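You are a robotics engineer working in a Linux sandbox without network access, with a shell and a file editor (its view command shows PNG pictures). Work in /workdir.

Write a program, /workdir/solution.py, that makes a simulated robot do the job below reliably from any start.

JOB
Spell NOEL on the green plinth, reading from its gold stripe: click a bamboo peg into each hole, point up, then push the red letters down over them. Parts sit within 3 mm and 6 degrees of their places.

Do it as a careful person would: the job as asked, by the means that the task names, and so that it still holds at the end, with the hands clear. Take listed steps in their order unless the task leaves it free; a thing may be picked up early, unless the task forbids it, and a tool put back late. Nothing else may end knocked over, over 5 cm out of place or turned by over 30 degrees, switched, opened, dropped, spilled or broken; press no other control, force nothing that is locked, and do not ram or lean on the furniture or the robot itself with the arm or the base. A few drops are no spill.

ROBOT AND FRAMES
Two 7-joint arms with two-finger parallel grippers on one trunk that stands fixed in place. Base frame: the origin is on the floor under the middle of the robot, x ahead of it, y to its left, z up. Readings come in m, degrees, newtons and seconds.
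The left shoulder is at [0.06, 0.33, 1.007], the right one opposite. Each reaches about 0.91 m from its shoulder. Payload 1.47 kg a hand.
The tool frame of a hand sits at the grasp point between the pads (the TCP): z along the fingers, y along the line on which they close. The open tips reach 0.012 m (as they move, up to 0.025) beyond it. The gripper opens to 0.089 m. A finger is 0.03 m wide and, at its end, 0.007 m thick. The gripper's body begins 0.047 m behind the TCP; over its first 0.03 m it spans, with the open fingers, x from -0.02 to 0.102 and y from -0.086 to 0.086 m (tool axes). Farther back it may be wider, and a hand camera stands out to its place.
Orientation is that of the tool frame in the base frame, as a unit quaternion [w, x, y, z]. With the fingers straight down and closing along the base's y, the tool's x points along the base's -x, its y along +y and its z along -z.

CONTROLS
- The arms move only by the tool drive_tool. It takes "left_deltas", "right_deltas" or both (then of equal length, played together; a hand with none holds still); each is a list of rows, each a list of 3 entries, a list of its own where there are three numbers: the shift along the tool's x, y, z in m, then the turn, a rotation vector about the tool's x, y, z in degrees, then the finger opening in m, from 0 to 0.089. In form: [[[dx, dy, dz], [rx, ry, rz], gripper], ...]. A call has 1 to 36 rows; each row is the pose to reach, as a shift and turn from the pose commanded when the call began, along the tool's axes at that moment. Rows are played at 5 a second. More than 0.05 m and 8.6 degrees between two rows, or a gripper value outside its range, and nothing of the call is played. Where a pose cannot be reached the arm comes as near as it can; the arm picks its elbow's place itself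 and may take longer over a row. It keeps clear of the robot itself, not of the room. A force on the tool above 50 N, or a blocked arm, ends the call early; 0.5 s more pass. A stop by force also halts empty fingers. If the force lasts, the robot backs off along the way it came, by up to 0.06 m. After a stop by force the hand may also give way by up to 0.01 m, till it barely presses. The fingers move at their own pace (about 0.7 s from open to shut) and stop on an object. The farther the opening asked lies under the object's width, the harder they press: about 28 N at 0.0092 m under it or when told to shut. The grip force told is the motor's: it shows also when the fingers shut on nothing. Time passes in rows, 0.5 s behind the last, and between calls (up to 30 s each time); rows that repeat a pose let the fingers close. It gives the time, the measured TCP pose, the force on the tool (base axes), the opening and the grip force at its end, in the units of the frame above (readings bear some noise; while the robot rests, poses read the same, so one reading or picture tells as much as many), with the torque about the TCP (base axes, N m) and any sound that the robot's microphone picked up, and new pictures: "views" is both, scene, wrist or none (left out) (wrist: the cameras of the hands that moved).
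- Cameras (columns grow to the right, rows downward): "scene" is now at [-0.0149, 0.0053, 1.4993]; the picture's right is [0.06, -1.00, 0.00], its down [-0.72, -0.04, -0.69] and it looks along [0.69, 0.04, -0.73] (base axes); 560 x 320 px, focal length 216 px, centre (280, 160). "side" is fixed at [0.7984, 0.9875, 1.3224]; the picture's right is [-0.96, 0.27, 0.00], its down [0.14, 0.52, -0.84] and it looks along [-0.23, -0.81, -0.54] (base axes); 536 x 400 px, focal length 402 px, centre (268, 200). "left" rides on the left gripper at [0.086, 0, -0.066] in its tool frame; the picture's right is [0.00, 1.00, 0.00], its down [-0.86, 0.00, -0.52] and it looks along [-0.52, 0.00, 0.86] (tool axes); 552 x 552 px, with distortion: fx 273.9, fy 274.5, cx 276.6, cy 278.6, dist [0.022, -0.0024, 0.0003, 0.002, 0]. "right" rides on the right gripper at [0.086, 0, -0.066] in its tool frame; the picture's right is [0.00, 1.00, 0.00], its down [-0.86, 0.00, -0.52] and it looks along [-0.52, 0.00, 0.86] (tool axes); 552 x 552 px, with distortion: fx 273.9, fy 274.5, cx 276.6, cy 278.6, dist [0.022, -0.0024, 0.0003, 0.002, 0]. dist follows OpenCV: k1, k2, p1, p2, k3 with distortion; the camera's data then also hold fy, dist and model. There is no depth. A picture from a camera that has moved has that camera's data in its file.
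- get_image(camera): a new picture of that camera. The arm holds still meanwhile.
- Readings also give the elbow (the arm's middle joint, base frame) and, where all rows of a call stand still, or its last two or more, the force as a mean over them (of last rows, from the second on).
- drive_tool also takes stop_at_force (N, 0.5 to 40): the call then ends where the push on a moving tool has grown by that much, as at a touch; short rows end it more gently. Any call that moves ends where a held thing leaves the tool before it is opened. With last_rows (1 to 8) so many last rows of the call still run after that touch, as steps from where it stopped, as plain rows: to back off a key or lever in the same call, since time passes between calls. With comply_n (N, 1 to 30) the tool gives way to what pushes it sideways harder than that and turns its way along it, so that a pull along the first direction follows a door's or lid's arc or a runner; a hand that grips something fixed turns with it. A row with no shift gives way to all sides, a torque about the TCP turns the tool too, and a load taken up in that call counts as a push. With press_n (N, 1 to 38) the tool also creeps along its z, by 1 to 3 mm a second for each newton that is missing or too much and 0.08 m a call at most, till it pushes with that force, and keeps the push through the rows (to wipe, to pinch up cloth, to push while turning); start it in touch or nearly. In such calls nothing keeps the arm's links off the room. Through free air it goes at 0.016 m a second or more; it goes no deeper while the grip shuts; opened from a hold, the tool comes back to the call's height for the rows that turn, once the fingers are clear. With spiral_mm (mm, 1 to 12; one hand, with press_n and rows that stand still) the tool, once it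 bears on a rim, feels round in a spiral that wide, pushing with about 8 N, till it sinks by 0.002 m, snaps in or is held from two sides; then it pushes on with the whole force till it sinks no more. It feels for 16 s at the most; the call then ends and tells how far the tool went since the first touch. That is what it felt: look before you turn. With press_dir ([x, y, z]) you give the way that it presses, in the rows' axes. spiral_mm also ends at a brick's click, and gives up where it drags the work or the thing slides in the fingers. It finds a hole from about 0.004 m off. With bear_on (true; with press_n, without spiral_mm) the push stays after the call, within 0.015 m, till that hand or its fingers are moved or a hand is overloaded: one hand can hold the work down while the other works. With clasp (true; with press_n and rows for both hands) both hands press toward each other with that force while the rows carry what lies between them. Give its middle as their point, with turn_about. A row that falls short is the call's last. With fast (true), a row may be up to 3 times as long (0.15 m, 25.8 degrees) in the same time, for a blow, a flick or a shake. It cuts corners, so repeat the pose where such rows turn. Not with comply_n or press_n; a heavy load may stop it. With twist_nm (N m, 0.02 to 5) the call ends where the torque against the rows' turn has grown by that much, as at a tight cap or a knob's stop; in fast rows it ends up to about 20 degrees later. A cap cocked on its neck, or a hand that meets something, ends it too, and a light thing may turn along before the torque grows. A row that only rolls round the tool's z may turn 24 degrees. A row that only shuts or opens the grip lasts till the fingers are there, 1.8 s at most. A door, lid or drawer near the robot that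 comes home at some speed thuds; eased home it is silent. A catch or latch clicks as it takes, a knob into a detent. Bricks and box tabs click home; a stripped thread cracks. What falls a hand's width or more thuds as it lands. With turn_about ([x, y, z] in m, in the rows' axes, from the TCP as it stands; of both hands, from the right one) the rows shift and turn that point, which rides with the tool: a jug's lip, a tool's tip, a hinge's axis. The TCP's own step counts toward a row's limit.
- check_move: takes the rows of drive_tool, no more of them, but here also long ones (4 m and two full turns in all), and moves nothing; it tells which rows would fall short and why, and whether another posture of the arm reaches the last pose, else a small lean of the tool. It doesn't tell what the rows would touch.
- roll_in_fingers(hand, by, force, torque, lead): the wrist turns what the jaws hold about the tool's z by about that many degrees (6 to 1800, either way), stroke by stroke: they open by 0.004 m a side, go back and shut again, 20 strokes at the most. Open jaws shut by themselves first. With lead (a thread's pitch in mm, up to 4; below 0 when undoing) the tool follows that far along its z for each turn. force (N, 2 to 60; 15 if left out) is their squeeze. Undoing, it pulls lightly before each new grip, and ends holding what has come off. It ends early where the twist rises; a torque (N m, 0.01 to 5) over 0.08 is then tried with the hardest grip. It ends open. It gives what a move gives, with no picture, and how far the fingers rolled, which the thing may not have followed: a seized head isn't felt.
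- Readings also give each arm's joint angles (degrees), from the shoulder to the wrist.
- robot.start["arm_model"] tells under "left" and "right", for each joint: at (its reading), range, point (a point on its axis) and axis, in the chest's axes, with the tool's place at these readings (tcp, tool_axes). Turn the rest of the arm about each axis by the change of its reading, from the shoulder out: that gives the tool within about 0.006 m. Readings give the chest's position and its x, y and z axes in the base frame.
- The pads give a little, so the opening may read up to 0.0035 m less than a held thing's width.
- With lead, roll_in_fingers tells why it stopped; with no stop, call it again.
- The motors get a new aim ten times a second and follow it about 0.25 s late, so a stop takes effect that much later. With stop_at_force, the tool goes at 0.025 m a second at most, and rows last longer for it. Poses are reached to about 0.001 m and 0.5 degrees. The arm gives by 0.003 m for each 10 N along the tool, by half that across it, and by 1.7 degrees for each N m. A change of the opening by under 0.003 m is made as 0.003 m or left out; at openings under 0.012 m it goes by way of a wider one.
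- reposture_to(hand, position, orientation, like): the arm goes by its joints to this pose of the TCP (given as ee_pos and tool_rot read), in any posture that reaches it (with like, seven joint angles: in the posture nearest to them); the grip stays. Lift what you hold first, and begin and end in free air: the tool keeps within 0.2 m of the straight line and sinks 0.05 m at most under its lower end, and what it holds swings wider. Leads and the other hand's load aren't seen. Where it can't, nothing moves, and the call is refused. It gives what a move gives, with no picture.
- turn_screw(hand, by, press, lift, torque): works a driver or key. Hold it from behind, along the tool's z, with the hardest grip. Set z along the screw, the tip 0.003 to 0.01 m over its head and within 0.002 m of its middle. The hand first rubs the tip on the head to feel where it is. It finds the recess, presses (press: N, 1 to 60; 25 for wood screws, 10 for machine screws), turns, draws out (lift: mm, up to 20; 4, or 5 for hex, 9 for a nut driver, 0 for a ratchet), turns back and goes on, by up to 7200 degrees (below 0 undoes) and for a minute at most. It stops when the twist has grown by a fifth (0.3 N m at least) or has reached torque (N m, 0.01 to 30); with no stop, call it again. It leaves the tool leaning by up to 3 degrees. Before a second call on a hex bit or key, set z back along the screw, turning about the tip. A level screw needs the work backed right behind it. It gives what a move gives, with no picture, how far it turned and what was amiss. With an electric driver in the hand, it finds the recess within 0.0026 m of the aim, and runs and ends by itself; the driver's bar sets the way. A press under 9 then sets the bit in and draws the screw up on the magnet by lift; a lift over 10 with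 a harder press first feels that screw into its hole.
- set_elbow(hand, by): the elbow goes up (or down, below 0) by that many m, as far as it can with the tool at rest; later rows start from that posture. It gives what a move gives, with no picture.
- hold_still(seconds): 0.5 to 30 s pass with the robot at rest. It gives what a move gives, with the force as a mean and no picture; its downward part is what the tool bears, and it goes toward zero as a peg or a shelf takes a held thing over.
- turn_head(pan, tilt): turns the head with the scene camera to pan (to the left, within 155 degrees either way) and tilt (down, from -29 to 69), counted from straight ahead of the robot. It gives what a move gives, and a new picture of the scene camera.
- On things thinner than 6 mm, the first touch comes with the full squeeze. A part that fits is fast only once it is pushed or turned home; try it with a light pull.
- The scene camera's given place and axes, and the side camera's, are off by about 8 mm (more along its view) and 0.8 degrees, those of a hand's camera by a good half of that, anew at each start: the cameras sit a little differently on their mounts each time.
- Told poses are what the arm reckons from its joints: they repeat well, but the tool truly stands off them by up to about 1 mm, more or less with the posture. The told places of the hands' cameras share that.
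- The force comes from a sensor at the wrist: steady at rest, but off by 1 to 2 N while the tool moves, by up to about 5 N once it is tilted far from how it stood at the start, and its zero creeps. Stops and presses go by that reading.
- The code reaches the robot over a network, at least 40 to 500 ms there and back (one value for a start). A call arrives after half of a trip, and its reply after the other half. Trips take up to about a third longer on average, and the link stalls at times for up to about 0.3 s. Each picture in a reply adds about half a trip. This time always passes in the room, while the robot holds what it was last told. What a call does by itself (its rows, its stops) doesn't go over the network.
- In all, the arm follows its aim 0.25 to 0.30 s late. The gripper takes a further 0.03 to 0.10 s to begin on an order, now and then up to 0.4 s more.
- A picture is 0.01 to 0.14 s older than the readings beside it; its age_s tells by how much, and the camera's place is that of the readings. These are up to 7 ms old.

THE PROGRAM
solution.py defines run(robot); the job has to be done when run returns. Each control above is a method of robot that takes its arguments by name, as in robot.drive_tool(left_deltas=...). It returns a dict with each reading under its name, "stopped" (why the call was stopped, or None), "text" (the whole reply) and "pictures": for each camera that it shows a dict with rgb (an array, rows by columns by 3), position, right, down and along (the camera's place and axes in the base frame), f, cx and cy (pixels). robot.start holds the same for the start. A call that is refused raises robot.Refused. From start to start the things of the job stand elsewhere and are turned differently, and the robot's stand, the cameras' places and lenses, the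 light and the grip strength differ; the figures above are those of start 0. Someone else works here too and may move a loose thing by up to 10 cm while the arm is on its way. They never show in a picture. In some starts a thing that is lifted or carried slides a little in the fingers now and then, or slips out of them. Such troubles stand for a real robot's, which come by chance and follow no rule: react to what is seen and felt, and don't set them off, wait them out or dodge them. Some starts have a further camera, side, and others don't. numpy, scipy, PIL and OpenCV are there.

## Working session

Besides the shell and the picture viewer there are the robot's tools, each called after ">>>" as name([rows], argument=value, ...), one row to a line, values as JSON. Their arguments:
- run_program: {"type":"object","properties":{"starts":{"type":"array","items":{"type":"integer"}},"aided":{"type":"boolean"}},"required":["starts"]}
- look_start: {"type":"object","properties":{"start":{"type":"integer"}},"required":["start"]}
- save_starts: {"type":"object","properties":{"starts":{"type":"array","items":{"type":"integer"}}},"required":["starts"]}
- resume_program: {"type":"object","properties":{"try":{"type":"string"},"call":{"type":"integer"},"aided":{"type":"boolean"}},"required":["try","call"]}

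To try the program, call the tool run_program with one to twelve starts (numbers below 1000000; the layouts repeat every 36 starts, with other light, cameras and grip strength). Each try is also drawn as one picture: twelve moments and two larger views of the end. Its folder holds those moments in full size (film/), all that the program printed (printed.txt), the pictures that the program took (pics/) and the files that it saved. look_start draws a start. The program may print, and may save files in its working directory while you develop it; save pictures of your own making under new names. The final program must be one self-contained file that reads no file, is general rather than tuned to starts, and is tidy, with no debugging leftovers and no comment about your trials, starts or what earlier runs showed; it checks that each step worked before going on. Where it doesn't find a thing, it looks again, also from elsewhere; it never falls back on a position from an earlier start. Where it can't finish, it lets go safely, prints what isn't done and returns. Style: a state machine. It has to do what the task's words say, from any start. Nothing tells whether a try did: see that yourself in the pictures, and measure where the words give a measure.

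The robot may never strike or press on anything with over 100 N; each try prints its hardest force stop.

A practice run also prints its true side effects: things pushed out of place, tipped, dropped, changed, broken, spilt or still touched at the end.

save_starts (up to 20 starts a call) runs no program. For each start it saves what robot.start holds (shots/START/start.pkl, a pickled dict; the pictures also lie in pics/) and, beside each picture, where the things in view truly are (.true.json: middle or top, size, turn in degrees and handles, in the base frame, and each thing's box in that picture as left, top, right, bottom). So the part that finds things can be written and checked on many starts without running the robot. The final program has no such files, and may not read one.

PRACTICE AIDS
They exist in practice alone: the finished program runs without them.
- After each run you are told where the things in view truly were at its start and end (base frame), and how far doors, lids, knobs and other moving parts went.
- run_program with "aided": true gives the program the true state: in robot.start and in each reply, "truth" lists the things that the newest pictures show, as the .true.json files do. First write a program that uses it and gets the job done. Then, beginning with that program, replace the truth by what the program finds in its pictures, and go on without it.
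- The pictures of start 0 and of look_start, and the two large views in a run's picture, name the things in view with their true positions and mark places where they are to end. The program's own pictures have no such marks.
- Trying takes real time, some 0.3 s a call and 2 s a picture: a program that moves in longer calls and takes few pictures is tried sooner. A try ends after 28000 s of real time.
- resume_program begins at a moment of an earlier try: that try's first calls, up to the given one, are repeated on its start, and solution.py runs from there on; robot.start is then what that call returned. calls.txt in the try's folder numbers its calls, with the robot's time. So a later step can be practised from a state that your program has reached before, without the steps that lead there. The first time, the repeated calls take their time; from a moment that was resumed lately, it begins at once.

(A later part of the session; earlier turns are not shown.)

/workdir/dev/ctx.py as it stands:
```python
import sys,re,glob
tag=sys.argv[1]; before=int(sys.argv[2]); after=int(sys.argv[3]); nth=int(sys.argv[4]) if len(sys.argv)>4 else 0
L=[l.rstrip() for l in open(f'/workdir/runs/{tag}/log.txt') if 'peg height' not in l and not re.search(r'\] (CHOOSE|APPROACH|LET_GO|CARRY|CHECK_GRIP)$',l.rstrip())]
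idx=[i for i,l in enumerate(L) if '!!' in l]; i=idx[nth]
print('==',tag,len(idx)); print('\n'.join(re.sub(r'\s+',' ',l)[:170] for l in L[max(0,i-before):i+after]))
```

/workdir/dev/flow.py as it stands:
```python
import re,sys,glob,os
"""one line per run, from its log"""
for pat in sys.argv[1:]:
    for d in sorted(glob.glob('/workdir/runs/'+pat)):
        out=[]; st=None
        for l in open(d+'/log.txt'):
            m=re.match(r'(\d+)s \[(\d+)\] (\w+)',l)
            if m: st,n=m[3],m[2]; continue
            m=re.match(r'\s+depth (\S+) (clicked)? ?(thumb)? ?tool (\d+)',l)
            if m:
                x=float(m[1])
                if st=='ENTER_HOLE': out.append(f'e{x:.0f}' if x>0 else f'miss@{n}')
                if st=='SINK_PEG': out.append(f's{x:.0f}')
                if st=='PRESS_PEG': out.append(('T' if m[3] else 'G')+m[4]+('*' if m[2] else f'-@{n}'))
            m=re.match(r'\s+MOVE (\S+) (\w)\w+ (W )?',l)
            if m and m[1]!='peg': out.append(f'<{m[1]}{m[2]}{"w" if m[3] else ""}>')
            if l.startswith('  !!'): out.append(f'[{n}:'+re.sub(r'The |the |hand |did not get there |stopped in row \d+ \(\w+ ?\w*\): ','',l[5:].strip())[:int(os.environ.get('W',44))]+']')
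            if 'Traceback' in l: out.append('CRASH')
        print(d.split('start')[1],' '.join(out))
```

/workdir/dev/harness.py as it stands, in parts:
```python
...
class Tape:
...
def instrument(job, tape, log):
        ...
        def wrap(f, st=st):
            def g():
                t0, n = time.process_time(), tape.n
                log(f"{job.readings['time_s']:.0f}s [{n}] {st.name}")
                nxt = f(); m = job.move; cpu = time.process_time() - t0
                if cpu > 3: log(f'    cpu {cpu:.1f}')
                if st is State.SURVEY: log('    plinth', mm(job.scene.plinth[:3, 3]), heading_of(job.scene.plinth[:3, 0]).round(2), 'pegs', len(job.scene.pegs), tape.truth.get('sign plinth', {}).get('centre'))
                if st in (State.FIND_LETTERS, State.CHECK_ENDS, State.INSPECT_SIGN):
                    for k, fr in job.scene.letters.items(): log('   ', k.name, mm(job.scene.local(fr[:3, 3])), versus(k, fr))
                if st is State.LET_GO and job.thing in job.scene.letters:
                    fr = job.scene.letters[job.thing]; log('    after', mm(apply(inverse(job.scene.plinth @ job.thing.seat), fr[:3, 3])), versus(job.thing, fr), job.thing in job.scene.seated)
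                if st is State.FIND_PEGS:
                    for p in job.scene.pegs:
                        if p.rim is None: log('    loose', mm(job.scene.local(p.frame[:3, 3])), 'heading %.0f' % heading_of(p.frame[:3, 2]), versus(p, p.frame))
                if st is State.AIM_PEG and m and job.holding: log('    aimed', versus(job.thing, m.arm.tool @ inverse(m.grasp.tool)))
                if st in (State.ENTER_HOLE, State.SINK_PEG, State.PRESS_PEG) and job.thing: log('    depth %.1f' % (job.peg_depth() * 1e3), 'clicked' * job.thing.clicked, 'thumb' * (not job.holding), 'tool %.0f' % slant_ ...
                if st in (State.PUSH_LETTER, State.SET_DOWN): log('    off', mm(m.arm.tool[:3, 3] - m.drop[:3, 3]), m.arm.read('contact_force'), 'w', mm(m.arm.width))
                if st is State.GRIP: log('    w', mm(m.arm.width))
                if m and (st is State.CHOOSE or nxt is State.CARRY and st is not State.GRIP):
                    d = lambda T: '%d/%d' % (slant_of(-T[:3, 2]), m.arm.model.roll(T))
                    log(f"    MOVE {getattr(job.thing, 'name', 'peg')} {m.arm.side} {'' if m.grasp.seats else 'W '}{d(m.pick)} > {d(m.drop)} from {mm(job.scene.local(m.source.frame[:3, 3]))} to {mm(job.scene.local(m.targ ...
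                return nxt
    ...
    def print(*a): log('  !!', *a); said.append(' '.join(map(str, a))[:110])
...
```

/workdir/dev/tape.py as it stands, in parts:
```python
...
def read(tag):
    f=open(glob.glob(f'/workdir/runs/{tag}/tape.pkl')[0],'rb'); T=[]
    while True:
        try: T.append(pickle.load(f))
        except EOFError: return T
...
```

>>> run_program(starts=[0,1,2,3,5,9,11,21,31,33,34,12], aided=true)

```text
start 0: the program ran to its end; ended at 238 s after 141 calls; force stops 0; side effects: sign peg3 is still touched; picture: runs/024_start0/film.png
truly, at the start (base frame, m): tall letter n middle [0.651, -0.025, 0.807], turned 6.0 degrees; tall letter o middle [0.586, 0.346, 0.807], turned 178.0 degrees; tall letter e middle [0.642, -0.332, 0.775], turned -15.0 degrees; tall letter l middle [0.658, 0.57, 0.755], turned -164.0 degrees; bamboo peg middle [0.625, 0.25, 0.771], turned -90.0 degrees; bamboo peg middle [0.625, 0.21, 0.771], turned -90.0 degrees; bamboo peg middle [0.625, 0.17, 0.771], turned -90.0 degrees; bamboo peg middle [0.625, 0.13, 0.771], turned -90.0 degrees; bamboo peg middle [0.625, 0.09, 0.771], turned -90.0 degrees; bamboo peg middle [0.625, 0.05, 0.771], turned -90.0 degrees; bamboo peg middle [0.625, 0.01, 0.771], turned -90.0 degrees; sign kit board middle [0.685, 0.13, 0.752], turned -90.0 degrees
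truly, at the end (base frame, m): tall letter n middle [0.651, -0.025, 0.807], turned 6.0 degrees; tall letter o middle [0.586, 0.346, 0.807], turned 178.0 degrees; tall letter e middle [0.642, -0.332, 0.775], turned -15.0 degrees; tall letter l middle [0.658, 0.57, 0.755], turned -164.0 degrees; bamboo peg middle [0.746, 0.279, 0.776], turned -90.0 degrees; bamboo peg middle [0.746, 0.229, 0.776], turned -89.0 degrees; bamboo peg middle [0.746, 0.172, 0.776], turned -89.0 degrees; bamboo peg middle [0.747, 0.109, 0.783], turned -89.0 degrees; sign plinth middle [0.746, 0.131, 0.764], turned -90.0 degrees; sign kit board middle [0.685, 0.13, 0.752], turned -90.0 degrees; foam crumb middle [0.86, 0.226, 0.741], turned -150.0 degrees; foam letter b middle [0.933, 0.106, 0.761], turned 171.0 degrees; ballpoint pen middle [0.923, 0.037, 0.744], turned -180.0 degrees; full stop template middle [0.933, -0.012, 0.74], turned -90.0 degrees; set square middle [0.936, 0.241, 0.741], turned -178.0 degrees; foam number two middle [0.988, -0.025, 0.762], turned 179.0 degrees
t=238 calls=141 m.arm.tool[:3, 2]), versus(job.thing, m.arm.tool @ inverse(m.grasp.tool)))
                                                                                                                                ~~~~~~~~~~^~~~~~~~~~~~~~~~~~~
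TypeError: can't multiply sequence by non-int of type 'numpy.bool'

start 1: the program ran to its end; ended at 284 s after 173 calls; force stops 0; side effects: sign peg4 is still touched; sign peg4 does not stay where it was left; picture: runs/024_start1/film.png
truly, at the start (base frame, m): tall letter n middle [0.724, -0.32, 0.807], turned 9.0 degrees; tall letter o middle [0.692, 0.259, 0.807], turned 171.0 degrees; tall letter e middle [0.606, -0.282, 0.807], turned 152.0 degrees; tall letter l middle [0.584, 0.381, 0.807], turned 149.0 degrees; bamboo peg middle [0.625, 0.15, 0.771], turned -90.0 degrees; bamboo peg middle [0.625, 0.11, 0.771], turned -90.0 degrees; bamboo peg middle [0.625, 0.07, 0.771], turned -90.0 degrees; bamboo peg middle [0.625, 0.03, 0.771], turned -90.0 degrees; bamboo peg middle [0.625, -0.01, 0.771], turned -90.0 degrees; bamboo peg middle [0.625, -0.05, 0.771], turned -90.0 degrees; bamboo peg middle [0.625, -0.09, 0.771], turned -90.0 degrees
truly, at the end (base frame, m): tall letter n middle [0.724, -0.32, 0.807], turned 9.0 degrees; tall letter o middle [0.692, 0.259, 0.807], turned 171.0 degrees; tall letter e middle [0.606, -0.282, 0.807], turned 152.0 degrees; tall letter l middle [0.584, 0.381, 0.807], turned 149.0 degrees; bamboo peg middle [0.746, 0.177, 0.776], turned -86.0 degrees; bamboo peg middle [0.746, 0.127, 0.776], turned -87.0 degrees; bamboo peg middle [0.746, 0.07, 0.776], turned -90.0 degrees; bamboo peg middle [0.746, 0.008, 0.776], turned -92.0 degrees; bamboo peg middle [0.747, -0.023, 0.783], turned -88.0 degrees; bamboo peg middle [0.625, -0.05, 0.771], turned -90.0 degrees; bamboo peg middle [0.625, -0.09, 0.771], turned -90.0 degrees; sign plinth middle [0.746, 0.029, 0.764], turned -90.0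 degrees; sign kit board middle [0.685, 0.03, 0.752], turned -90.0 degrees; ballpoint pen middle [0.923, -0.063, 0.744], turned -180.0 degrees; foam letter b middle [0.933, 0.006, 0.761], turned 171.0 degrees; full stop template middle [0.933, -0.112, 0.74], turned -90.0 degrees
truly, parts that move: second pink pin box lid turns from 0 (shut) to 95 (open) degrees: -0 at the start, -0 to -0 on the way, -0 at the end
t=284 calls=173 m.arm.tool[:3, 2]), versus(job.thing, m.arm.tool @ inverse(m.grasp.tool)))
                                                                                                                                ~~~~~~~~~~^~~~~~~~~~~~~~~~~~~
TypeError: can't multiply sequence by non-int of type 'numpy.bool'

start 2: the program ran to its end; ended at 250 s after 162 calls; force stops 0; side effects: sign peg4 is still touched; picture: runs/024_start2/film.png
truly, at the start (base frame, m): tall letter n middle [0.488, -0.346, 0.807], turned 132.0 degrees; tall letter o middle [0.561, 0.326, 0.807], turned 79.0 degrees; tall letter e middle [0.625, -0.249, 0.807], turned -139.0 degrees; tall letter l middle [0.552, 0.243, 0.807], turned 174.0 degrees; bamboo peg middle [0.475, 0.1, 0.771], turned -90.0 degrees; bamboo peg middle [0.475, 0.06, 0.771], turned -90.0 degrees; bamboo peg middle [0.475, 0.02, 0.771], turned -90.0 degrees; bamboo peg middle [0.475, -0.02, 0.771], turned -90.0 degrees; bamboo peg middle [0.475, -0.06, 0.771], turned -90.0 degrees; bamboo peg middle [0.475, -0.1, 0.771], turned -90.0 degrees; bamboo peg middle [0.475, -0.14, 0.771], turned -90.0 degrees; sign plinth middle [0.595, -0.02, 0.764], turned -90.0 degrees; sign kit board middle [0.535, -0.02, 0.752], turned -90.0 degrees; foam letter b middle [0.783, -0.044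, 0.761], turned 171.0 degrees; number one template middle [0.803, 0.166, 0.74], turned -90.0 degrees; set square middle [0.786, 0.091, 0.741], turned -178.0 degrees
truly, at the end (base frame, m): tall letter n middle [0.488, -0.346, 0.807], turned 132.0 degrees; tall letter o middle [0.561, 0.326, 0.807], turned 79.0 degrees; tall letter e middle [0.625, -0.249, 0.807], turned -139.0 degrees; tall letter l middle [0.552, 0.243, 0.807], turned 174.0 degrees; bamboo peg middle [0.596, 0.128, 0.776], turned -90.0 degrees; bamboo peg middle [0.595, 0.078, 0.776], turned -89.0 degrees; bamboo peg middle [0.595, 0.021, 0.776], turned -90.0 degrees; bamboo peg middle [0.595, -0.041, 0.776], turned -92.0 degrees; bamboo peg middle [0.596, -0.073, 0.782], turned -90.0 degrees; bamboo peg middle [0.475, -0.1, 0.771], turned -90.0 degrees; bamboo peg middle [0.475, -0.14, 0.771], turned -90.0 degrees; sign plinth middle [0.595, -0.02, 0.764], turned -90.0 degrees; sign kit board middle [0.535, -0.02, 0.752], turned -90.0 degrees; ballpoint pen middle [0.773, -0.113, 0.744], turned -180.0 degrees; foam letter b middle [0.783, -0.044, 0.761], turned 171.0 degrees; full stop template middle [0.783, -0.162, 0.74], turned -90.0 degrees
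truly, parts that move: second pink pin box lid turns from 0 (shut) to 95 (open) degrees: -0 at the start, -0 to -0 on the way, -0 at the end
t=250 calls=162 m.arm.tool[:3, 2]), versus(job.thing, m.arm.tool @ inverse(m.grasp.tool)))
                                                                                                                                ~~~~~~~~~~^~~~~~~~~~~~~~~~~~~
TypeError: can't multiply sequence by non-int of type 'numpy.bool'

start 3: the program ran to its end; ended at 291 s after 177 calls; force stops 0; side effects: sign peg4 is still touched; picture: runs/024_start3/film.png
truly, at the start (base frame, m): tall letter n middle [0.54, -0.29, 0.807], turned -107.0 degrees; tall letter o middle [0.686, 0.391, 0.807], turned -52.0 degrees; tall letter e middle [0.647, -0.29, 0.807], turned -50.0 degrees; tall letter l middle [0.586, 0.301, 0.807], turned -95.0 degrees; bamboo peg middle [0.525, 0.15, 0.771], turned -90.0 degrees; bamboo peg middle [0.525, 0.11, 0.771], turned -90.0 degrees; bamboo peg middle [0.525, 0.07, 0.771], turned -90.0 degrees; bamboo peg middle [0.525, 0.03, 0.771], turned -90.0 degrees; bamboo peg middle [0.525, -0.01, 0.771], turned -90.0 degrees; bamboo peg middle [0.525, -0.05, 0.771], turned -90.0 degrees; bamboo peg middle [0.525, -0.09, 0.771], turned -90.0 degrees; sign kit board middle [0.585, 0.03, 0.752], turned -90.0 degrees; sign plinth middle [0.645, 0.03, 0.764], turned -90.0 degrees
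truly, at the end (base frame, m): tall letter n middle [0.54, -0.29, 0.807], turned -107.0 degrees; tall letter o middle [0.686, 0.391, 0.807], turned -52.0 degrees; tall letter e middle [0.647, -0.29, 0.807], turned -50.0 degrees; tall letter l middle [0.586, 0.301, 0.807], turned -95.0 degrees; bamboo peg middle [0.646, 0.178, 0.776], turned -88.0 degrees; bamboo peg middle [0.645, 0.128, 0.776], turned -88.0 degrees; bamboo peg middle [0.645, 0.071, 0.776], turned -88.0 degrees; bamboo peg middle [0.645, 0.009, 0.776], turned -89.0 degrees; bamboo peg middle [0.645, -0.023, 0.783], turned -88.0 degrees; bamboo peg middle [0.525, -0.05, 0.771], turned -90.0 degrees; bamboo peg middle [0.525, -0.09, 0.771], turned -90.0 degrees; sign plinth middle [0.645, 0.03, 0.764], turned -90.0 degrees; sign kit board middle [0.585, 0.03, 0.752], turned -90.0 degrees; ballpoint pen middle [0.823, -0.063, 0.744], turned -180.0 degrees; foam letter b middle [0.833, 0.006, 0.761], turned 171.0 degrees; full stop template middle [0.833, -0.112, 0.74], turned -90.0 degrees
truly, parts that move: second pink pin box lid turns from 0 (shut) to 95 (open) degrees: -0 at the start, -0 to -0 on the way, -0 at the end
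t=291 calls=177 m.arm.tool[:3, 2]), versus(job.thing, m.arm.tool @ inverse(m.grasp.tool)))
                                                                                                                                ~~~~~~~~~~^~~~~~~~~~~~~~~~~~~
TypeError: can't multiply sequence by non-int of type 'numpy.bool'

start 5: the program ran to its end; ended at 782 s after 403 calls; force stops 0; side effects: none; picture: runs/024_start5/film.png
truly, at the start (base frame, m): tall letter n middle [0.601, -0.258, 0.807], turned -179.0 degrees; tall letter o middle [0.774, 0.372, 0.807], turned 129.0 degrees; tall letter e middle [0.638, -0.364, 0.755], turned 155.0 degrees; tall letter l middle [0.691, 0.316, 0.807], turned 124.0 degrees; bamboo peg middle [0.625, 0.2, 0.771], turned -90.0 degrees; bamboo peg middle [0.625, 0.16, 0.771], turned -90.0 degrees; bamboo peg middle [0.625, 0.12, 0.771], turned -90.0 degrees; bamboo peg middle [0.625, 0.08, 0.771], turned -90.0 degrees; bamboo peg middle [0.625, 0.04, 0.771], turned -90.0 degrees; bamboo peg middle [0.625, 0.0, 0.771], turned -90.0 degrees; bamboo peg middle [0.625, -0.04, 0.771], turned -90.0 degrees; sign kit board middle [0.685, 0.08, 0.752], turned -90.0 degrees; sign plinth middle [0.745, 0.08, 0.764], turned -90.0 degrees
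truly, at the end (base frame, m): tall letter n middle [0.744, 0.202, 0.831], turned -90.0 degrees; tall letter o middle [0.744, 0.12, 0.831], turned 90.0 degrees; tall letter e middle [0.744, 0.038, 0.831], turned -90.0 degrees; tall letter l middle [0.744, -0.044, 0.831], turned -90.0 degrees; bamboo peg middle [0.744, 0.227, 0.776], turned -89.0 degrees; bamboo peg middle [0.744, 0.177, 0.776], turned -88.0 degrees; bamboo peg middle [0.744, 0.12, 0.776], turned -87.0 degrees; bamboo peg middle [0.744, 0.058, 0.776], turned -87.0 degrees; bamboo peg middle [0.744, 0.026, 0.776], turned -28.0 degrees; bamboo peg middle [0.744, -0.022, 0.776], turned -93.0 degrees; bamboo peg middle [0.744, -0.063, 0.776], turned -92.0 degrees
t=782 calls=403 The N has moved by 4 mm in the fingers. | NOEL stands on its pegs.

start 9: the program ran to its end; ended at 234 s after 149 calls; force stops 0; side effects: sign peg3 is still touched; picture: runs/024_start9/film.png
truly, at the start (base frame, m): tall letter n middle [0.544, -0.202, 0.807], turned -53.0 degrees; tall letter o middle [0.74, 0.248, 0.807], turned -19.0 degrees; tall letter e middle [0.656, -0.231, 0.807], turned 171.0 degrees; tall letter l middle [0.56, 0.288, 0.807], turned 171.0 degrees; bamboo peg middle [0.575, 0.15, 0.771], turned -90.0 degrees; bamboo peg middle [0.575, 0.11, 0.771], turned -90.0 degrees; bamboo peg middle [0.575, 0.07, 0.771], turned -90.0 degrees; bamboo peg middle [0.575, 0.03, 0.771], turned -90.0 degrees; bamboo peg middle [0.575, -0.01, 0.771], turned -90.0 degrees; bamboo peg middle [0.575, -0.05, 0.771], turned -90.0 degrees; bamboo peg middle [0.575, -0.09, 0.771], turned -90.0 degrees; sign kit board middle [0.635, 0.03, 0.752], turned -90.0 degrees; sign plinth middle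 [0.695, 0.03, 0.764], turned -90.0 degrees; foam number three middle [0.908, -0.255, 0.762], turned 114.0 degrees; round template middle [0.904, -0.238, 0.74], turned -90.0 degrees
truly, at the end (base frame, m): tall letter n middle [0.544, -0.202, 0.807], turned -53.0 degrees; tall letter o middle [0.74, 0.248, 0.807], turned -19.0 degrees; tall letter e middle [0.656, -0.231, 0.807], turned 171.0 degrees; tall letter l middle [0.56, 0.288, 0.807], turned 171.0 degrees; bamboo peg middle [0.696, 0.178, 0.776], turned -88.0 degrees; bamboo peg middle [0.696, 0.129, 0.776], turned -89.0 degrees; bamboo peg middle [0.695, 0.072, 0.776], turned -89.0 degrees; bamboo peg middle [0.696, 0.009, 0.783], turned -90.0 degrees; bamboo peg middle [0.575, -0.01, 0.771], turned -90.0 degrees; bamboo peg middle [0.575, -0.05, 0.771], turned -90.0 degrees; bamboo peg middle [0.575, -0.09, 0.771], turned -90.0 degrees; sign plinth middle [0.695, 0.03, 0.764], turned -90.0 degrees; sign kit board middle [0.635, 0.03, 0.752], turned -90.0 degrees; foam crumb middle [0.81, 0.126, 0.741], turned -150.0 degrees; foam letter b middle [0.883, 0.006, 0.761], turned 171.0 degrees; ballpoint pen middle [0.873, -0.063, 0.744], turned -180.0 degrees
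truly, parts that move: second pink pin box lid turns from 0 (shut) to 95 (open) degrees: -0 at the start, -0 to -0 on the way, -0 at the end
t=234 calls=149 m.arm.tool[:3, 2]), versus(job.thing, m.arm.tool @ inverse(m.grasp.tool)))
                                                                                                                                ~~~~~~~~~~^~~~~~~~~~~~~~~~~~~
TypeError: can't multiply sequence by non-int of type 'numpy.bool'

start 11: the program ran to its end; ended at 236 s after 139 calls; force stops 0; side effects: sign peg3 is still touched; picture: runs/024_start11/film.png
truly, at the start (base frame, m): tall letter n middle [0.742, -0.212, 0.807], turned 134.0 degrees; tall letter o middle [0.536, 0.031, 0.807], turned 89.0 degrees; tall letter e middle [0.616, -0.224, 0.807], turned 147.0 degrees; tall letter l middle [0.727, 0.371, 0.807], turned 141.0 degrees; bamboo peg middle [0.575, 0.2, 0.771], turned -90.0 degrees; bamboo peg middle [0.575, 0.16, 0.771], turned -90.0 degrees; bamboo peg middle [0.575, 0.12, 0.771], turned -90.0 degrees; bamboo peg middle [0.575, 0.08, 0.771], turned -90.0 degrees; bamboo peg middle [0.575, 0.04, 0.771], turned -90.0 degrees; bamboo peg middle [0.575, 0.0, 0.771], turned -90.0 degrees; bamboo peg middle [0.575, -0.04, 0.771], turned -90.0 degrees; sign kit board middle [0.635, 0.08, 0.752], turned -90.0 degrees; sign plinth middle [0.695, 0.08, 0.764], turned -90.0 degrees
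truly, at the end (base frame, m): tall letter n middle [0.742, -0.212, 0.807], turned 134.0 degrees; tall letter o middle [0.536, 0.031, 0.807], turned 89.0 degrees; tall letter e middle [0.616, -0.224, 0.807], turned 147.0 degrees; tall letter l middle [0.727, 0.371, 0.807], turned 141.0 degrees; bamboo peg middle [0.694, 0.229, 0.776], turned -88.0 degrees; bamboo peg middle [0.695, 0.179, 0.776], turned -88.0 degrees; bamboo peg middle [0.695, 0.122, 0.776], turned -89.0 degrees; bamboo peg middle [0.696, 0.059, 0.783], turned -59.0 degrees; bamboo peg middle [0.575, 0.04, 0.771], turned -90.0 degrees; bamboo peg middle [0.575, 0.0, 0.771], turned -90.0 degrees; bamboo peg middle [0.575, -0.04, 0.771], turned -90.0 degrees; sign plinth middle [0.695, 0.081, 0.764], turned -90.0 degrees; sign kit board middle [0.635, 0.08, 0.752], turned -90.0 degrees; foam letter b middle [0.883, 0.056, 0.761], turned 171.0 degrees; ballpoint pen middle [0.873, -0.013, 0.744], turned -180.0 degrees; full stop template middle [0.883, -0.062, 0.74], turned -90.0 degrees
t=236 calls=139 m.arm.tool[:3, 2]), versus(job.thing, m.arm.tool @ inverse(m.grasp.tool)))
                                                                                                                                ~~~~~~~~~~^~~~~~~~~~~~~~~~~~~
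TypeError: can't multiply sequence by non-int of type 'numpy.bool'

start 21: the program ran to its end; ended at 884 s after 435 calls; force stops 0; side effects: none; picture: runs/024_start21/film.png
truly, at the start (base frame, m): tall letter n middle [0.705, -0.284, 0.807], turned -98.0 degrees; tall letter o middle [0.641, 0.247, 0.807], turned 56.0 degrees; tall letter e middle [0.721, -0.096, 0.807], turned 89.0 degrees; tall letter l middle [0.712, 0.309, 0.807], turned -79.0 degrees; bamboo peg middle [0.675, 0.15, 0.771], turned -90.0 degrees; bamboo peg middle [0.675, 0.11, 0.771], turned -90.0 degrees; bamboo peg middle [0.675, 0.07, 0.771], turned -90.0 degrees; bamboo peg middle [0.675, 0.03, 0.771], turned -90.0 degrees; bamboo peg middle [0.675, -0.01, 0.771], turned -90.0 degrees; bamboo peg middle [0.675, -0.05, 0.771], turned -90.0 degrees; bamboo peg middle [0.675, -0.09, 0.771], turned -90.0 degrees; sign kit board middle [0.735, 0.03, 0.752], turned -90.0 degrees
truly, at the end (base frame, m): tall letter n middle [0.795, 0.152, 0.831], turned -90.0 degrees; tall letter o middle [0.795, 0.07, 0.831], turned -84.0 degrees; tall letter e middle [0.795, -0.012, 0.831], turned -90.0 degrees; tall letter l middle [0.796, -0.094, 0.831], turned -90.0 degrees; bamboo peg middle [0.795, 0.177, 0.776], turned -117.0 degrees; bamboo peg middle [0.795, 0.127, 0.776], turned -88.0 degrees; bamboo peg middle [0.795, 0.07, 0.776], turned -73.0 degrees; bamboo peg middle [0.795, 0.008, 0.776], turned -84.0 degrees; bamboo peg middle [0.795, -0.024, 0.777], turned -91.0 degrees; bamboo peg middle [0.796, -0.072, 0.776], turned -62.0 degrees; bamboo peg middle [0.796, -0.113, 0.776], turned -88.0 degrees
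t=883 calls=435 The L does not go down over its pegs. | NOEL stands on its pegs.

start 31: the program ran to its end; ended at 692 s after 398 calls; force stops 0; side effects: none; picture: runs/024_start31/film.png
truly, at the start (base frame, m): tall letter n middle [0.736, -0.248, 0.807], turned -175.0 degrees; tall letter o middle [0.534, 0.157, 0.807], turned -73.0 degrees; tall letter e middle [0.62, -0.288, 0.807], turned -133.0 degrees; tall letter l middle [0.729, 0.381, 0.807], turned 105.0 degrees; bamboo peg middle [0.575, 0.2, 0.771], turned -90.0 degrees; bamboo peg middle [0.575, 0.16, 0.771], turned -90.0 degrees; bamboo peg middle [0.575, 0.12, 0.771], turned -90.0 degrees; bamboo peg middle [0.575, 0.08, 0.771], turned -90.0 degrees; bamboo peg middle [0.575, 0.04, 0.771], turned -90.0 degrees; bamboo peg middle [0.575, 0.0, 0.771], turned -90.0 degrees; bamboo peg middle [0.575, -0.04, 0.771], turned -90.0 degrees; sign kit board middle [0.635, 0.08, 0.752], turned -90.0 degrees; sign plinth middle [0.695, 0.08, 0.764], turned -90.0 degrees
truly, at the end (base frame, m): tall letter n middle [0.695, 0.203, 0.831], turned -90.0 degrees; tall letter o middle [0.696, 0.121, 0.831], turned -90.0 degrees; tall letter e middle [0.695, 0.04, 0.831], turned -90.0 degrees; tall letter l middle [0.695, -0.042, 0.831], turned -90.0 degrees; bamboo peg middle [0.695, 0.228, 0.776], turned -163.0 degrees; bamboo peg middle [0.695, 0.178, 0.776], turned -87.0 degrees; bamboo peg middle [0.695, 0.121, 0.776], turned -91.0 degrees; bamboo peg middle [0.695, 0.059, 0.776], turned -180.0 degrees; bamboo peg middle [0.695, 0.028, 0.776], turned -89.0 degrees; bamboo peg middle [0.695, -0.02, 0.777], turned -63.0 degrees; bamboo peg middle [0.695, -0.061, 0.777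], turned -92.0 degrees
t=692 calls=398 The peg is not where it was. | NOEL stands on its pegs.

start 33: the program ran to its end; ended at 351 s after 206 calls; force stops 0; side effects: sign peg5 is still touched; picture: runs/024_start33/film.png
truly, at the start (base frame, m): tall letter n middle [0.565, -0.151, 0.807], turned 2.0 degrees; tall letter o middle [0.565, 0.175, 0.807], turned -83.0 degrees; tall letter e middle [0.675, -0.145, 0.807], turned -169.0 degrees; tall letter l middle [0.493, 0.385, 0.807], turned -128.0 degrees; bamboo peg middle [0.525, 0.2, 0.771], turned -90.0 degrees; bamboo peg middle [0.525, 0.16, 0.771], turned -90.0 degrees; bamboo peg middle [0.525, 0.12, 0.771], turned -90.0 degrees; bamboo peg middle [0.525, 0.08, 0.771], turned -90.0 degrees; bamboo peg middle [0.525, 0.04, 0.771], turned -90.0 degrees; bamboo peg middle [0.525, 0.0, 0.771], turned -90.0 degrees; bamboo peg middle [0.525, -0.04, 0.771], turned -90.0 degrees; sign kit board middle [0.585, 0.08, 0.752], turned -90.0 degrees; sign plinth middle [0.645, 0.08, 0.764], turned -90.0 degrees
truly, at the end (base frame, m): tall letter n middle [0.565, -0.151, 0.807], turned 2.0 degrees; tall letter o middle [0.565, 0.175, 0.807], turned -83.0 degrees; tall letter e middle [0.675, -0.145, 0.807], turned -169.0 degrees; tall letter l middle [0.493, 0.385, 0.807], turned -128.0 degrees; bamboo peg middle [0.646, 0.228, 0.776], turned -59.0 degrees; bamboo peg middle [0.645, 0.178, 0.776], turned -89.0 degrees; bamboo peg middle [0.645, 0.121, 0.776], turned -60.0 degrees; bamboo peg middle [0.645, 0.059, 0.776], turned -90.0 degrees; bamboo peg middle [0.645, 0.027, 0.776], turned 34.0 degrees; bamboo peg middle [0.645, -0.021, 0.783], turned -88.0 degrees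; bamboo peg middle [0.525, -0.04, 0.771], turned -90.0 degrees; sign plinth middle [0.645, 0.08, 0.764], turned -90.0 degrees; sign kit board middle [0.585, 0.08, 0.752], turned -90.0 degrees; ballpoint pen middle [0.823, -0.013, 0.744], turned -180.0 degrees; full stop template middle [0.833, -0.062, 0.74], turned -90.0 degrees; foam letter b middle [0.833, 0.056, 0.761], turned 171.0 degrees
t=351 calls=206 m.arm.tool[:3, 2]), versus(job.thing, m.arm.tool @ inverse(m.grasp.tool)))
                                                                                                                                ~~~~~~~~~~^~~~~~~~~~~~~~~~~~~
TypeError: can't multiply sequence by non-int of type 'numpy.bool'

start 34: the program ran to its end; ended at 862 s after 482 calls; force stops 0; side effects: none; picture: runs/024_start34/film.png
truly, at the start (base frame, m): tall letter n middle [0.578, -0.07, 0.807], turned 71.0 degrees; tall letter o middle [0.586, 0.383, 0.807], turned 125.0 degrees; tall letter e middle [0.673, 0.008, 0.807], turned 105.0 degrees; tall letter l middle [0.679, 0.373, 0.807], turned -162.0 degrees; bamboo peg middle [0.625, 0.2, 0.771], turned -90.0 degrees; bamboo peg middle [0.625, 0.16, 0.771], turned -90.0 degrees; bamboo peg middle [0.625, 0.12, 0.771], turned -90.0 degrees; bamboo peg middle [0.625, 0.08, 0.771], turned -90.0 degrees; bamboo peg middle [0.625, 0.04, 0.771], turned -90.0 degrees; bamboo peg middle [0.625, 0.0, 0.771], turned -90.0 degrees; bamboo peg middle [0.625, -0.04, 0.771], turned -90.0 degrees; sign kit board middle [0.685, 0.08, 0.752], turned -90.0 degrees; sign plinth middle [0.745, 0.08, 0.764], turned -90.0 degrees
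truly, at the end (base frame, m): tall letter n middle [0.744, 0.202, 0.831], turned -90.0 degrees; tall letter o middle [0.744, 0.12, 0.831], turned 90.0 degrees; tall letter e middle [0.744, 0.038, 0.831], turned -90.0 degrees; tall letter l middle [0.744, -0.044, 0.831], turned -90.0 degrees; bamboo peg middle [0.744, 0.227, 0.776], turned -88.0 degrees; bamboo peg middle [0.744, 0.177, 0.776], turned -88.0 degrees; bamboo peg middle [0.744, 0.12, 0.777], turned -87.0 degrees; bamboo peg middle [0.744, 0.058, 0.776], turned -86.0 degrees; bamboo peg middle [0.744, 0.026, 0.776], turned -104.0 degrees; bamboo peg middle [0.744, -0.022, 0.776], turned 45.0 degrees; bamboo peg middle [0.744, -0.063, 0.776], turned -76.0 degrees
t=862 calls=482 The peg is not where it was. | The peg is not where it was. | The N does not go down over its pegs. | The N does not go down over its pegs. | NOEL stands on its pegs.

start 12: the program ran to its end; ended at 647 s after 391 calls; force stops 0; side effects: none; picture: runs/024_start12/film.png
truly, at the start (base frame, m): tall letter n middle [0.614, -0.189, 0.807], turned -74.0 degrees; tall letter o middle [0.529, 0.145, 0.807], turned 76.0 degrees; tall letter e middle [0.747, -0.412, 0.755], turned -150.0 degrees; tall letter l middle [0.731, 0.308, 0.807], turned 95.0 degrees; bamboo peg middle [0.575, 0.15, 0.771], turned -90.0 degrees; bamboo peg middle [0.575, 0.11, 0.771], turned -90.0 degrees; bamboo peg middle [0.575, 0.07, 0.771], turned -90.0 degrees; bamboo peg middle [0.575, 0.03, 0.771], turned -90.0 degrees; bamboo peg middle [0.575, -0.01, 0.771], turned -90.0 degrees; bamboo peg middle [0.575, -0.05, 0.771], turned -90.0 degrees; bamboo peg middle [0.575, -0.09, 0.771], turned -90.0 degrees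; sign kit board middle [0.635, 0.03, 0.752], turned -90.0 degrees; sign plinth middle [0.695, 0.03, 0.764], turned -90.0 degrees
truly, at the end (base frame, m): tall letter n middle [0.694, 0.152, 0.831], turned -90.0 degrees; tall letter o middle [0.695, 0.07, 0.831], turned 90.0 degrees; tall letter e middle [0.695, -0.012, 0.831], turned -90.0 degrees; tall letter l middle [0.695, -0.094, 0.831], turned -90.0 degrees; bamboo peg middle [0.695, 0.177, 0.776], turned -148.0 degrees; bamboo peg middle [0.695, 0.127, 0.776], turned -133.0 degrees; bamboo peg middle [0.695, 0.07, 0.776], turned -104.0 degrees; bamboo peg middle [0.695, 0.008, 0.776], turned -88.0 degrees; bamboo peg middle [0.695, -0.024, 0.776], turned -89.0 degrees; bamboo peg middle [0.695, -0.072, 0.776], turned -90.0 degrees; bamboo peg middle [0.695, -0.113, 0.776], turned -93.0 degrees
truly, parts that move: second pink pin box lid turns from 0 (shut) to 95 (open) degrees: -0 at the start, -0 to -0 on the way, -0 at the end
t=647 calls=391 NOEL stands on its pegs.
```

```bash
cd /workdir; sed -i "s/'clicked' \* job.thing.clicked/'clicked' * bool(job.thing.clicked)/" dev/harness.py; python dev/flow.py '024_*'
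```

```text
0 e5 s11 T2* e11 s11 T1* e12 s12 T9* e7 s12 CRASH
1 e9 s9 T9* e5 s11 T9* e12 s12 T9* e14 s14 T18* e5 s12 CRASH
11 e5 s12 T1* e13 s13 T1* e12 s12 T1* e5 s12 CRASH
12 e9 s13 T1* e7 s13 T1* e6 s12 T1* e12 s12 T9* e6 s11 T9* e5 s12 T1* e6 s12 T1* <Ol> <Nl> <Ll> <Ll> <Ll> <Erw> <Erw> <Er> [389:NOEL stands on its pegs.]
2 e12 s12 T1* e12 s12 T1* e11 s11 T0* e10 s10 T1* e11 s11 CRASH
21 e13 s13 T18* e11 s11 T18* e11 s11 T17* e13 s13 s13 G31* e9 s9 s10 G43* e6 s12 e6 s11 s9 G16* <Er> T17* <Ol> <Ol> <Ol> <Nr> <Nl> <Llw> <Lr> [369:L does not go down over its pegs.] <Lr> <Er> <Er> <Er> [433:NOEL stands on its pegs.]
3 e9 s9 T1* miss@68 e12 s12 T1* e13 s13 T1* e5 s12 T1* e6 s11 CRASH
31 e12 s12 T1* e13 s13 T1* e13 s13 T1* e12 s12 T1* [163:peg is not where it was.] e12 s12 T9* e12 s12 T9* e14 s14 T1* <Ol> <Er> <Ll> <Ll> <Nrw> <Nl> <Ll> <Lr> [396:NOEL stands on its pegs.]
33 e13 s13 T1* e10 s10 T1* e12 s12 T1* e11 s11 T1* e6 s12 T1* e5 s11 CRASH
34 e12 s12 T1* e11 s11 T9* e5 s12 T9* e12 s12 T10* e14 s14 T10* [184:peg is not where it was.] [197:peg is not where it was.] e6 s12 T9* <Nr> e6 s11 T10* <Ol> <Nl> [333:N does not go down over its pegs.] <Nl> [346:N does not go down over its pegs.] <Nl> <Nl> <Llw> <Llw> <Lr> <El> <El> <El> [479:NOEL stands on its pegs.]
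5 e12 s12 T1* e6 s12 T9* e13 s13 T9* e10 s10 T9* e13 s13 T18* e6 s12 T18* e12 s12 T10* <Ol> <Nrw> <Nl> <Nl> <Nl> [298:N has moved by 4 mm in fingers.] <Nl> <Ll> <Lr> <Lr> <Lr> <Erw> <El> [400:NOEL stands on its pegs.]
9 e10 s10 T1* e11 s11 T1* e6 s12 T1* e6 s12 CRASH
```

```bash
cd /workdir/dev; cat > t44.py <<'E'
from tape import *
def show(tag,a,b):
    T=read(tag); rd=dict(T[0][2])
    for n,(name,args,r) in enumerate(T):
        if not isinstance(r,dict): continue
        if (a if a>=0 else len(T)+a)<=n<=(b if b>0 else len(T)+b) and name in('drive_tool','hold_still','reposture_to'):
            side='left' if 'left_deltas' in args or name=='hold_still' and side=='left' else 'right'
            print(n,name[:5],side[0],{k:v for k,v in args.items() if 'deltas' not in k and k not in('press_dir','position','orientation','like')},((np.array(r[side+'_ee_pos'])-rd[side+'_ee_pos'])*1e3).round(1),r[side+'_contact_force'],'w%.1f'%(r[side+'_grip_width']*1e3),r.get('heard') or '',str(r.get('stopped') or '')[11:60])
        elif name=='drive_tool': side='left' if 'left_deltas' in args else 'right'
        if name!='check_move': rd.update(r)
if __name__=='__main__': show(sys.argv[1],int(sys.argv[2]),int(sys.argv[3]))
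E
for s in 0 2 3 33; do python t44.py 024_start$s -3 0; done; grep -n -A3 "PRESS_PEG" ../runs/024_start21/log.txt | head -8; python t44.py 024_start21 60 72
```

```text
139 drive l {'stop_at_force': 2} [ 0.2  0.4 -6.2] [-0.1, 0.9, 1.2] w0.0  row 9 (left hand): the force on the tool changed 
140 drive l {'press_n': 25, 'comply_n': 1.5} [ 1.7 -1.3 -1.2] [-2.3, 1.2, 25.0] w0.0  
141 hold_ l {'seconds': 0.5} [ 0.   0.  -0.1] [-2.3, 1.1, 24.9] w0.0  
160 drive l {'stop_at_force': 2} [ 0.4 -0.6 -6.9] [0.0, 0.3, 0.4] w0.0  row 8 (left hand): the force on the tool changed 
161 drive l {'press_n': 25, 'comply_n': 1.5} [ 1.8 -1.6 -1.3] [-1.4, 1.5, 25.6] w0.0  
162 hold_ l {'seconds': 0.5} [ 0.   0.  -0.1] [-1.2, 1.5, 25.4] w0.0  
175 drive l {'stop_at_force': 2} [ 0.1 -0.2 -8.9] [0.3, 0.3, 0.6] w0.0  row 11 (left hand): the force on the tool changed
176 drive l {'press_n': 25, 'comply_n': 1.5} [ 2.  -1.5 -0.9] [-1.0, 1.5, 25.0] w0.0  
177 hold_ l {'seconds': 0.5} [-0.1  0.  -0.1] [-0.8, 1.2, 24.7] w0.0  
204 drive l {'stop_at_force': 2} [ 0.3 -0.2 -6.1] [-0.2, -0.1, 1.1] w0.0  row 8 (left hand): the force on the tool changed 
205 drive l {'press_n': 25, 'comply_n': 1.5} [ 1.5 -1.9 -0.8] [-1.3, 0.6, 24.3] w0.0  
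206 hold_ l {'seconds': 0.5} [ 0.   0.  -0.1] [-1.6, 0.6, 24.2] w0.0  
40:154s [66] PRESS_PEG
41-    [68] drive_tool {'stopped': 'row 11 (left hand): the force on the tool changed by as much as was asked; the '}
42-    [69] drive_tool {'heard': 'snap'}
43-    depth 18.6 clicked thumb tool 18 err [0.9, 0.3, -0.1] tilt 2/3
--
68:208s [95] PRESS_PEG
69-    [97] drive_tool {'stopped': 'row 9 (left hand): the force on the tool changed by as much as was asked; the c'}
70-    [99] hold_still {'heard': 'snap'}
60 drive l {} [-7.  -2.7 31.6] [0.0, -0.1, -0.3] w24.0  
61 hold_ l {'seconds': 0.5} [ 0.   0.  -0.2] [0.0, 0.0, -0.6] w24.0  
62 drive l {} [-1.5  0.2  3.2] [-0.2, -0.1, -0.3] w24.0  
63 drive l {} [ 0.1 -0.1 -0.2] [-0.1, 0.0, -0.3] w0.0  
64 drive l {} [-6.3 -0.3  1.7] [-0.1, 0.0, -0.7] w0.0  
67 drive l {} [ 5.2  1.3 -8.6] [-0.4, 0.1, -0.2] w0.0  
68 drive l {'stop_at_force': 2} [ 0.5  0.3 -9.1] [-0.3, -0.1, 0.6] w0.0  row 11 (left hand): the force on the tool changed
69 drive l {'press_n': 25, 'comply_n': 1.5} [ 0.6 -0.9 -7. ] [-2.2, 0.7, 23.0] w0.0 snap 
70 hold_ l {'seconds': 0.5} [ 0.1 -0.1  0. ] [-2.3, 0.7, 23.0] w0.0  
71 drive l {} [-10.8   0.   -1.8] [0.1, -0.2, 2.8] w0.0  
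72 hold_ l {'seconds': 0.5} [0. 0. 0.] [-0.1, -0.1, 2.9] w0.0  
```

```bash
cd /workdir; python dev/ctx.py 024_start31 8 3 2>/dev/null | head -0; grep -B5 -A3 "peg is not where" runs/024_start31/log.txt runs/024_start34/log.txt | cut -d: -f2- | sed 's/.*log.txt-//' | cut -c1-130; grep -B9 -A4 "does not go down" runs/024_start34/log.txt runs/024_start21/log.txt | sed 's/.*log.txt[-:]//' | cut -c1-170
```

```text
 'row 28, 29, 30, 31, 32, 33, 34, 35, 36 (row 28: joint 7 at its end (1 is at the shoulder); short by 0.001 m and 72.0 degrees; an
280s [163] CHOOSE
    MOVE peg left 14/-100 > 15/96 from [40.0, -120.0, 14.0] to [53.0, 0.0, 26.0] lean 0 rows 31
280s [163] APPROACH
    measure peg misfit 0.462 err [0.7, 0.2, 1.0] tilt 0/0
  !! The peg is not where it was.
282s [165] CHOOSE
282s [165] FIND_PEGS
308s [176] CHOOSE
--
 'row 24, 25, 26, 27, 28, 29, 30, 31, 32, 33, 34, 35, 36 (row 24: the arm is stretched; short by 0.007 m and 268.0 degrees; anothe
323s [184] CHOOSE
    MOVE peg right 42/88 > 41/-97 from [80.0, -120.0, 14.0] to [101.0, 0.0, 26.0] lean 0 rows 42
323s [184] APPROACH
    measure peg misfit 0.454 err [-1.1, -0.8, -0.1] tilt 0/0
  !! The peg is not where it was.
325s [186] CHOOSE
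325s [186] FIND_PEGS
350s [197] CHOOSE
350s [197] FIND_PEGS
350s [197] CHOOSE
    MOVE peg right 42/88 > 41/-97 from [80.0, -120.0, 14.0] to [101.0, 0.0, 26.0] lean 0 rows 42
350s [197] APPROACH
    measure peg misfit 0.491 err [-1.1, -0.8, -0.1] tilt 0/0
  !! The peg is not where it was.
354s [200] CHOOSE
354s [200] FIND_PEGS
380s [211] CHOOSE
    w 17.7
601s [330] CARRY
608s [331] CHECK_GRIP
    slip foot [-0.0, -4.2, -0.2] angle -0.8 fit err [-0.1, -1.5, -0.5] yaw -90/-90.0 tilt 1/0 nominal err [-0.1, 3.4, -0.4] yaw -90/-90.0 tilt 0/0
608s [333] PUSH_LETTER
    [336] drive_tool {'stopped': 'row 7 (left hand): the force on the tool changed by as much as was asked; the c'}
    [337] drive_tool {'stopped': 'row 4 (left hand): the force on the tool changed by as much as was asked; the c'}
    [338] drive_tool {'stopped': 'row 4 (left hand): the force on the tool changed by as much as was asked; the c'}
    [339] drive_tool {'stopped': 'row 4 (left hand): the force on the tool changed by as much as was asked; the c'}
  !! The N does not go down over its pegs.
    slip foot [-0.0, -3.9, -0.6] angle -1.4 fit err [-0.1, -1.3, 0.1] yaw -90/-90.0 tilt 1/0 nominal err [-0.1, 3.9, 0.7] yaw -90/-90.0 tilt 0/0
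    off [-62.5, 0.7, 31.4] [-0.3, 0.2, 0.1] w 17.7
    MOVE N left 0/-78 > 0/-79 from [-123.0, -62.0, 87.0] to [-123.0, 0.0, 55.0] lean 0 rows 1
625s [343] CARRY
626s [344] CHECK_GRIP
    slip foot [-0.0, -5.3, 1.4] angle -0.3 fit err [0.5, -2.3, 1.8] yaw -90/-90.0 tilt 0/0 nominal err [0.5, 3.3, 0.4] yaw -90/-90.0 tilt 0/0
626s [346] PUSH_LETTER
    [348] drive_tool {'stopped': 'row 8 (left hand): the force on the tool changed by as much as was asked; the c'}
    [349] drive_tool {'stopped': 'row 5 (left hand): the force on the tool changed by as much as was asked; the c'}
    [350] drive_tool {'stopped': 'row 5 (left hand): the force on the tool changed by as much as was asked; the c'}
    [351] drive_tool {'stopped': 'row 4 (left hand): the force on the tool changed by as much as was asked; the c'}
  !! The N does not go down over its pegs.
    slip foot [-0.0, -5.0, 1.3] angle -0.6 fit err [0.5, -2.2, 2.1] yaw -90/-90.0 tilt 0/1 nominal err [0.6, 3.3, 0.8] yaw -90/-90.0 tilt 1/1
    off [62.4, -110.8, 55.9] [-0.4, 0.1, 0.1] w 17.7
    MOVE N left 0/-78 > 0/-88 from [-123.0, -62.0, 87.0] to [-235.0, -125.0, 31.0] lean 0 rows 4
638s [354] CARRY
--
    w 18.0
757s [366] CARRY
760s [367] CHECK_GRIP
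    slip foot [0.1, 2.2, -0.6] angle 0.7 fit err [-0.4, 1.4, -0.6] yaw -90/-90.0 tilt 5/5 nominal err [-0.5, -0.1, 0.0] yaw -90/-90.0 tilt 5/5
760s [369] PUSH_LETTER
    [370] drive_tool {'stopped': 'row 7 (right hand): the force on the tool changed by as much as was asked; the '}
    [371] drive_tool {'stopped': 'row 5 (right hand): the force on the tool changed by as much as was asked; the '}
    [372] drive_tool {'stopped': 'row 5 (right hand): the force on the tool changed by as much as was asked; the '}
    [373] drive_tool {'stopped': 'row 5 (right hand): the force on the tool changed by as much as was asked; the '}
  !! The L does not go down over its pegs.
    slip foot [0.0, 0.7, -0.4] angle -0.7 fit err [-0.3, 1.2, -0.7] yaw -90/-90.0 tilt 5/5 nominal err [-0.3, -0.2, -0.3] yaw -90/-90.0 tilt 5/5
    off [-1.1, 0.3, 31.4] [0.9, -1.1, 0.8] w 18.0
    MOVE L right 45/87 > 45/89 from [123.0, -4.8, 86.8] to [123.0, -4.8, 54.8] lean 5 rows 1
774s [377] CARRY
```

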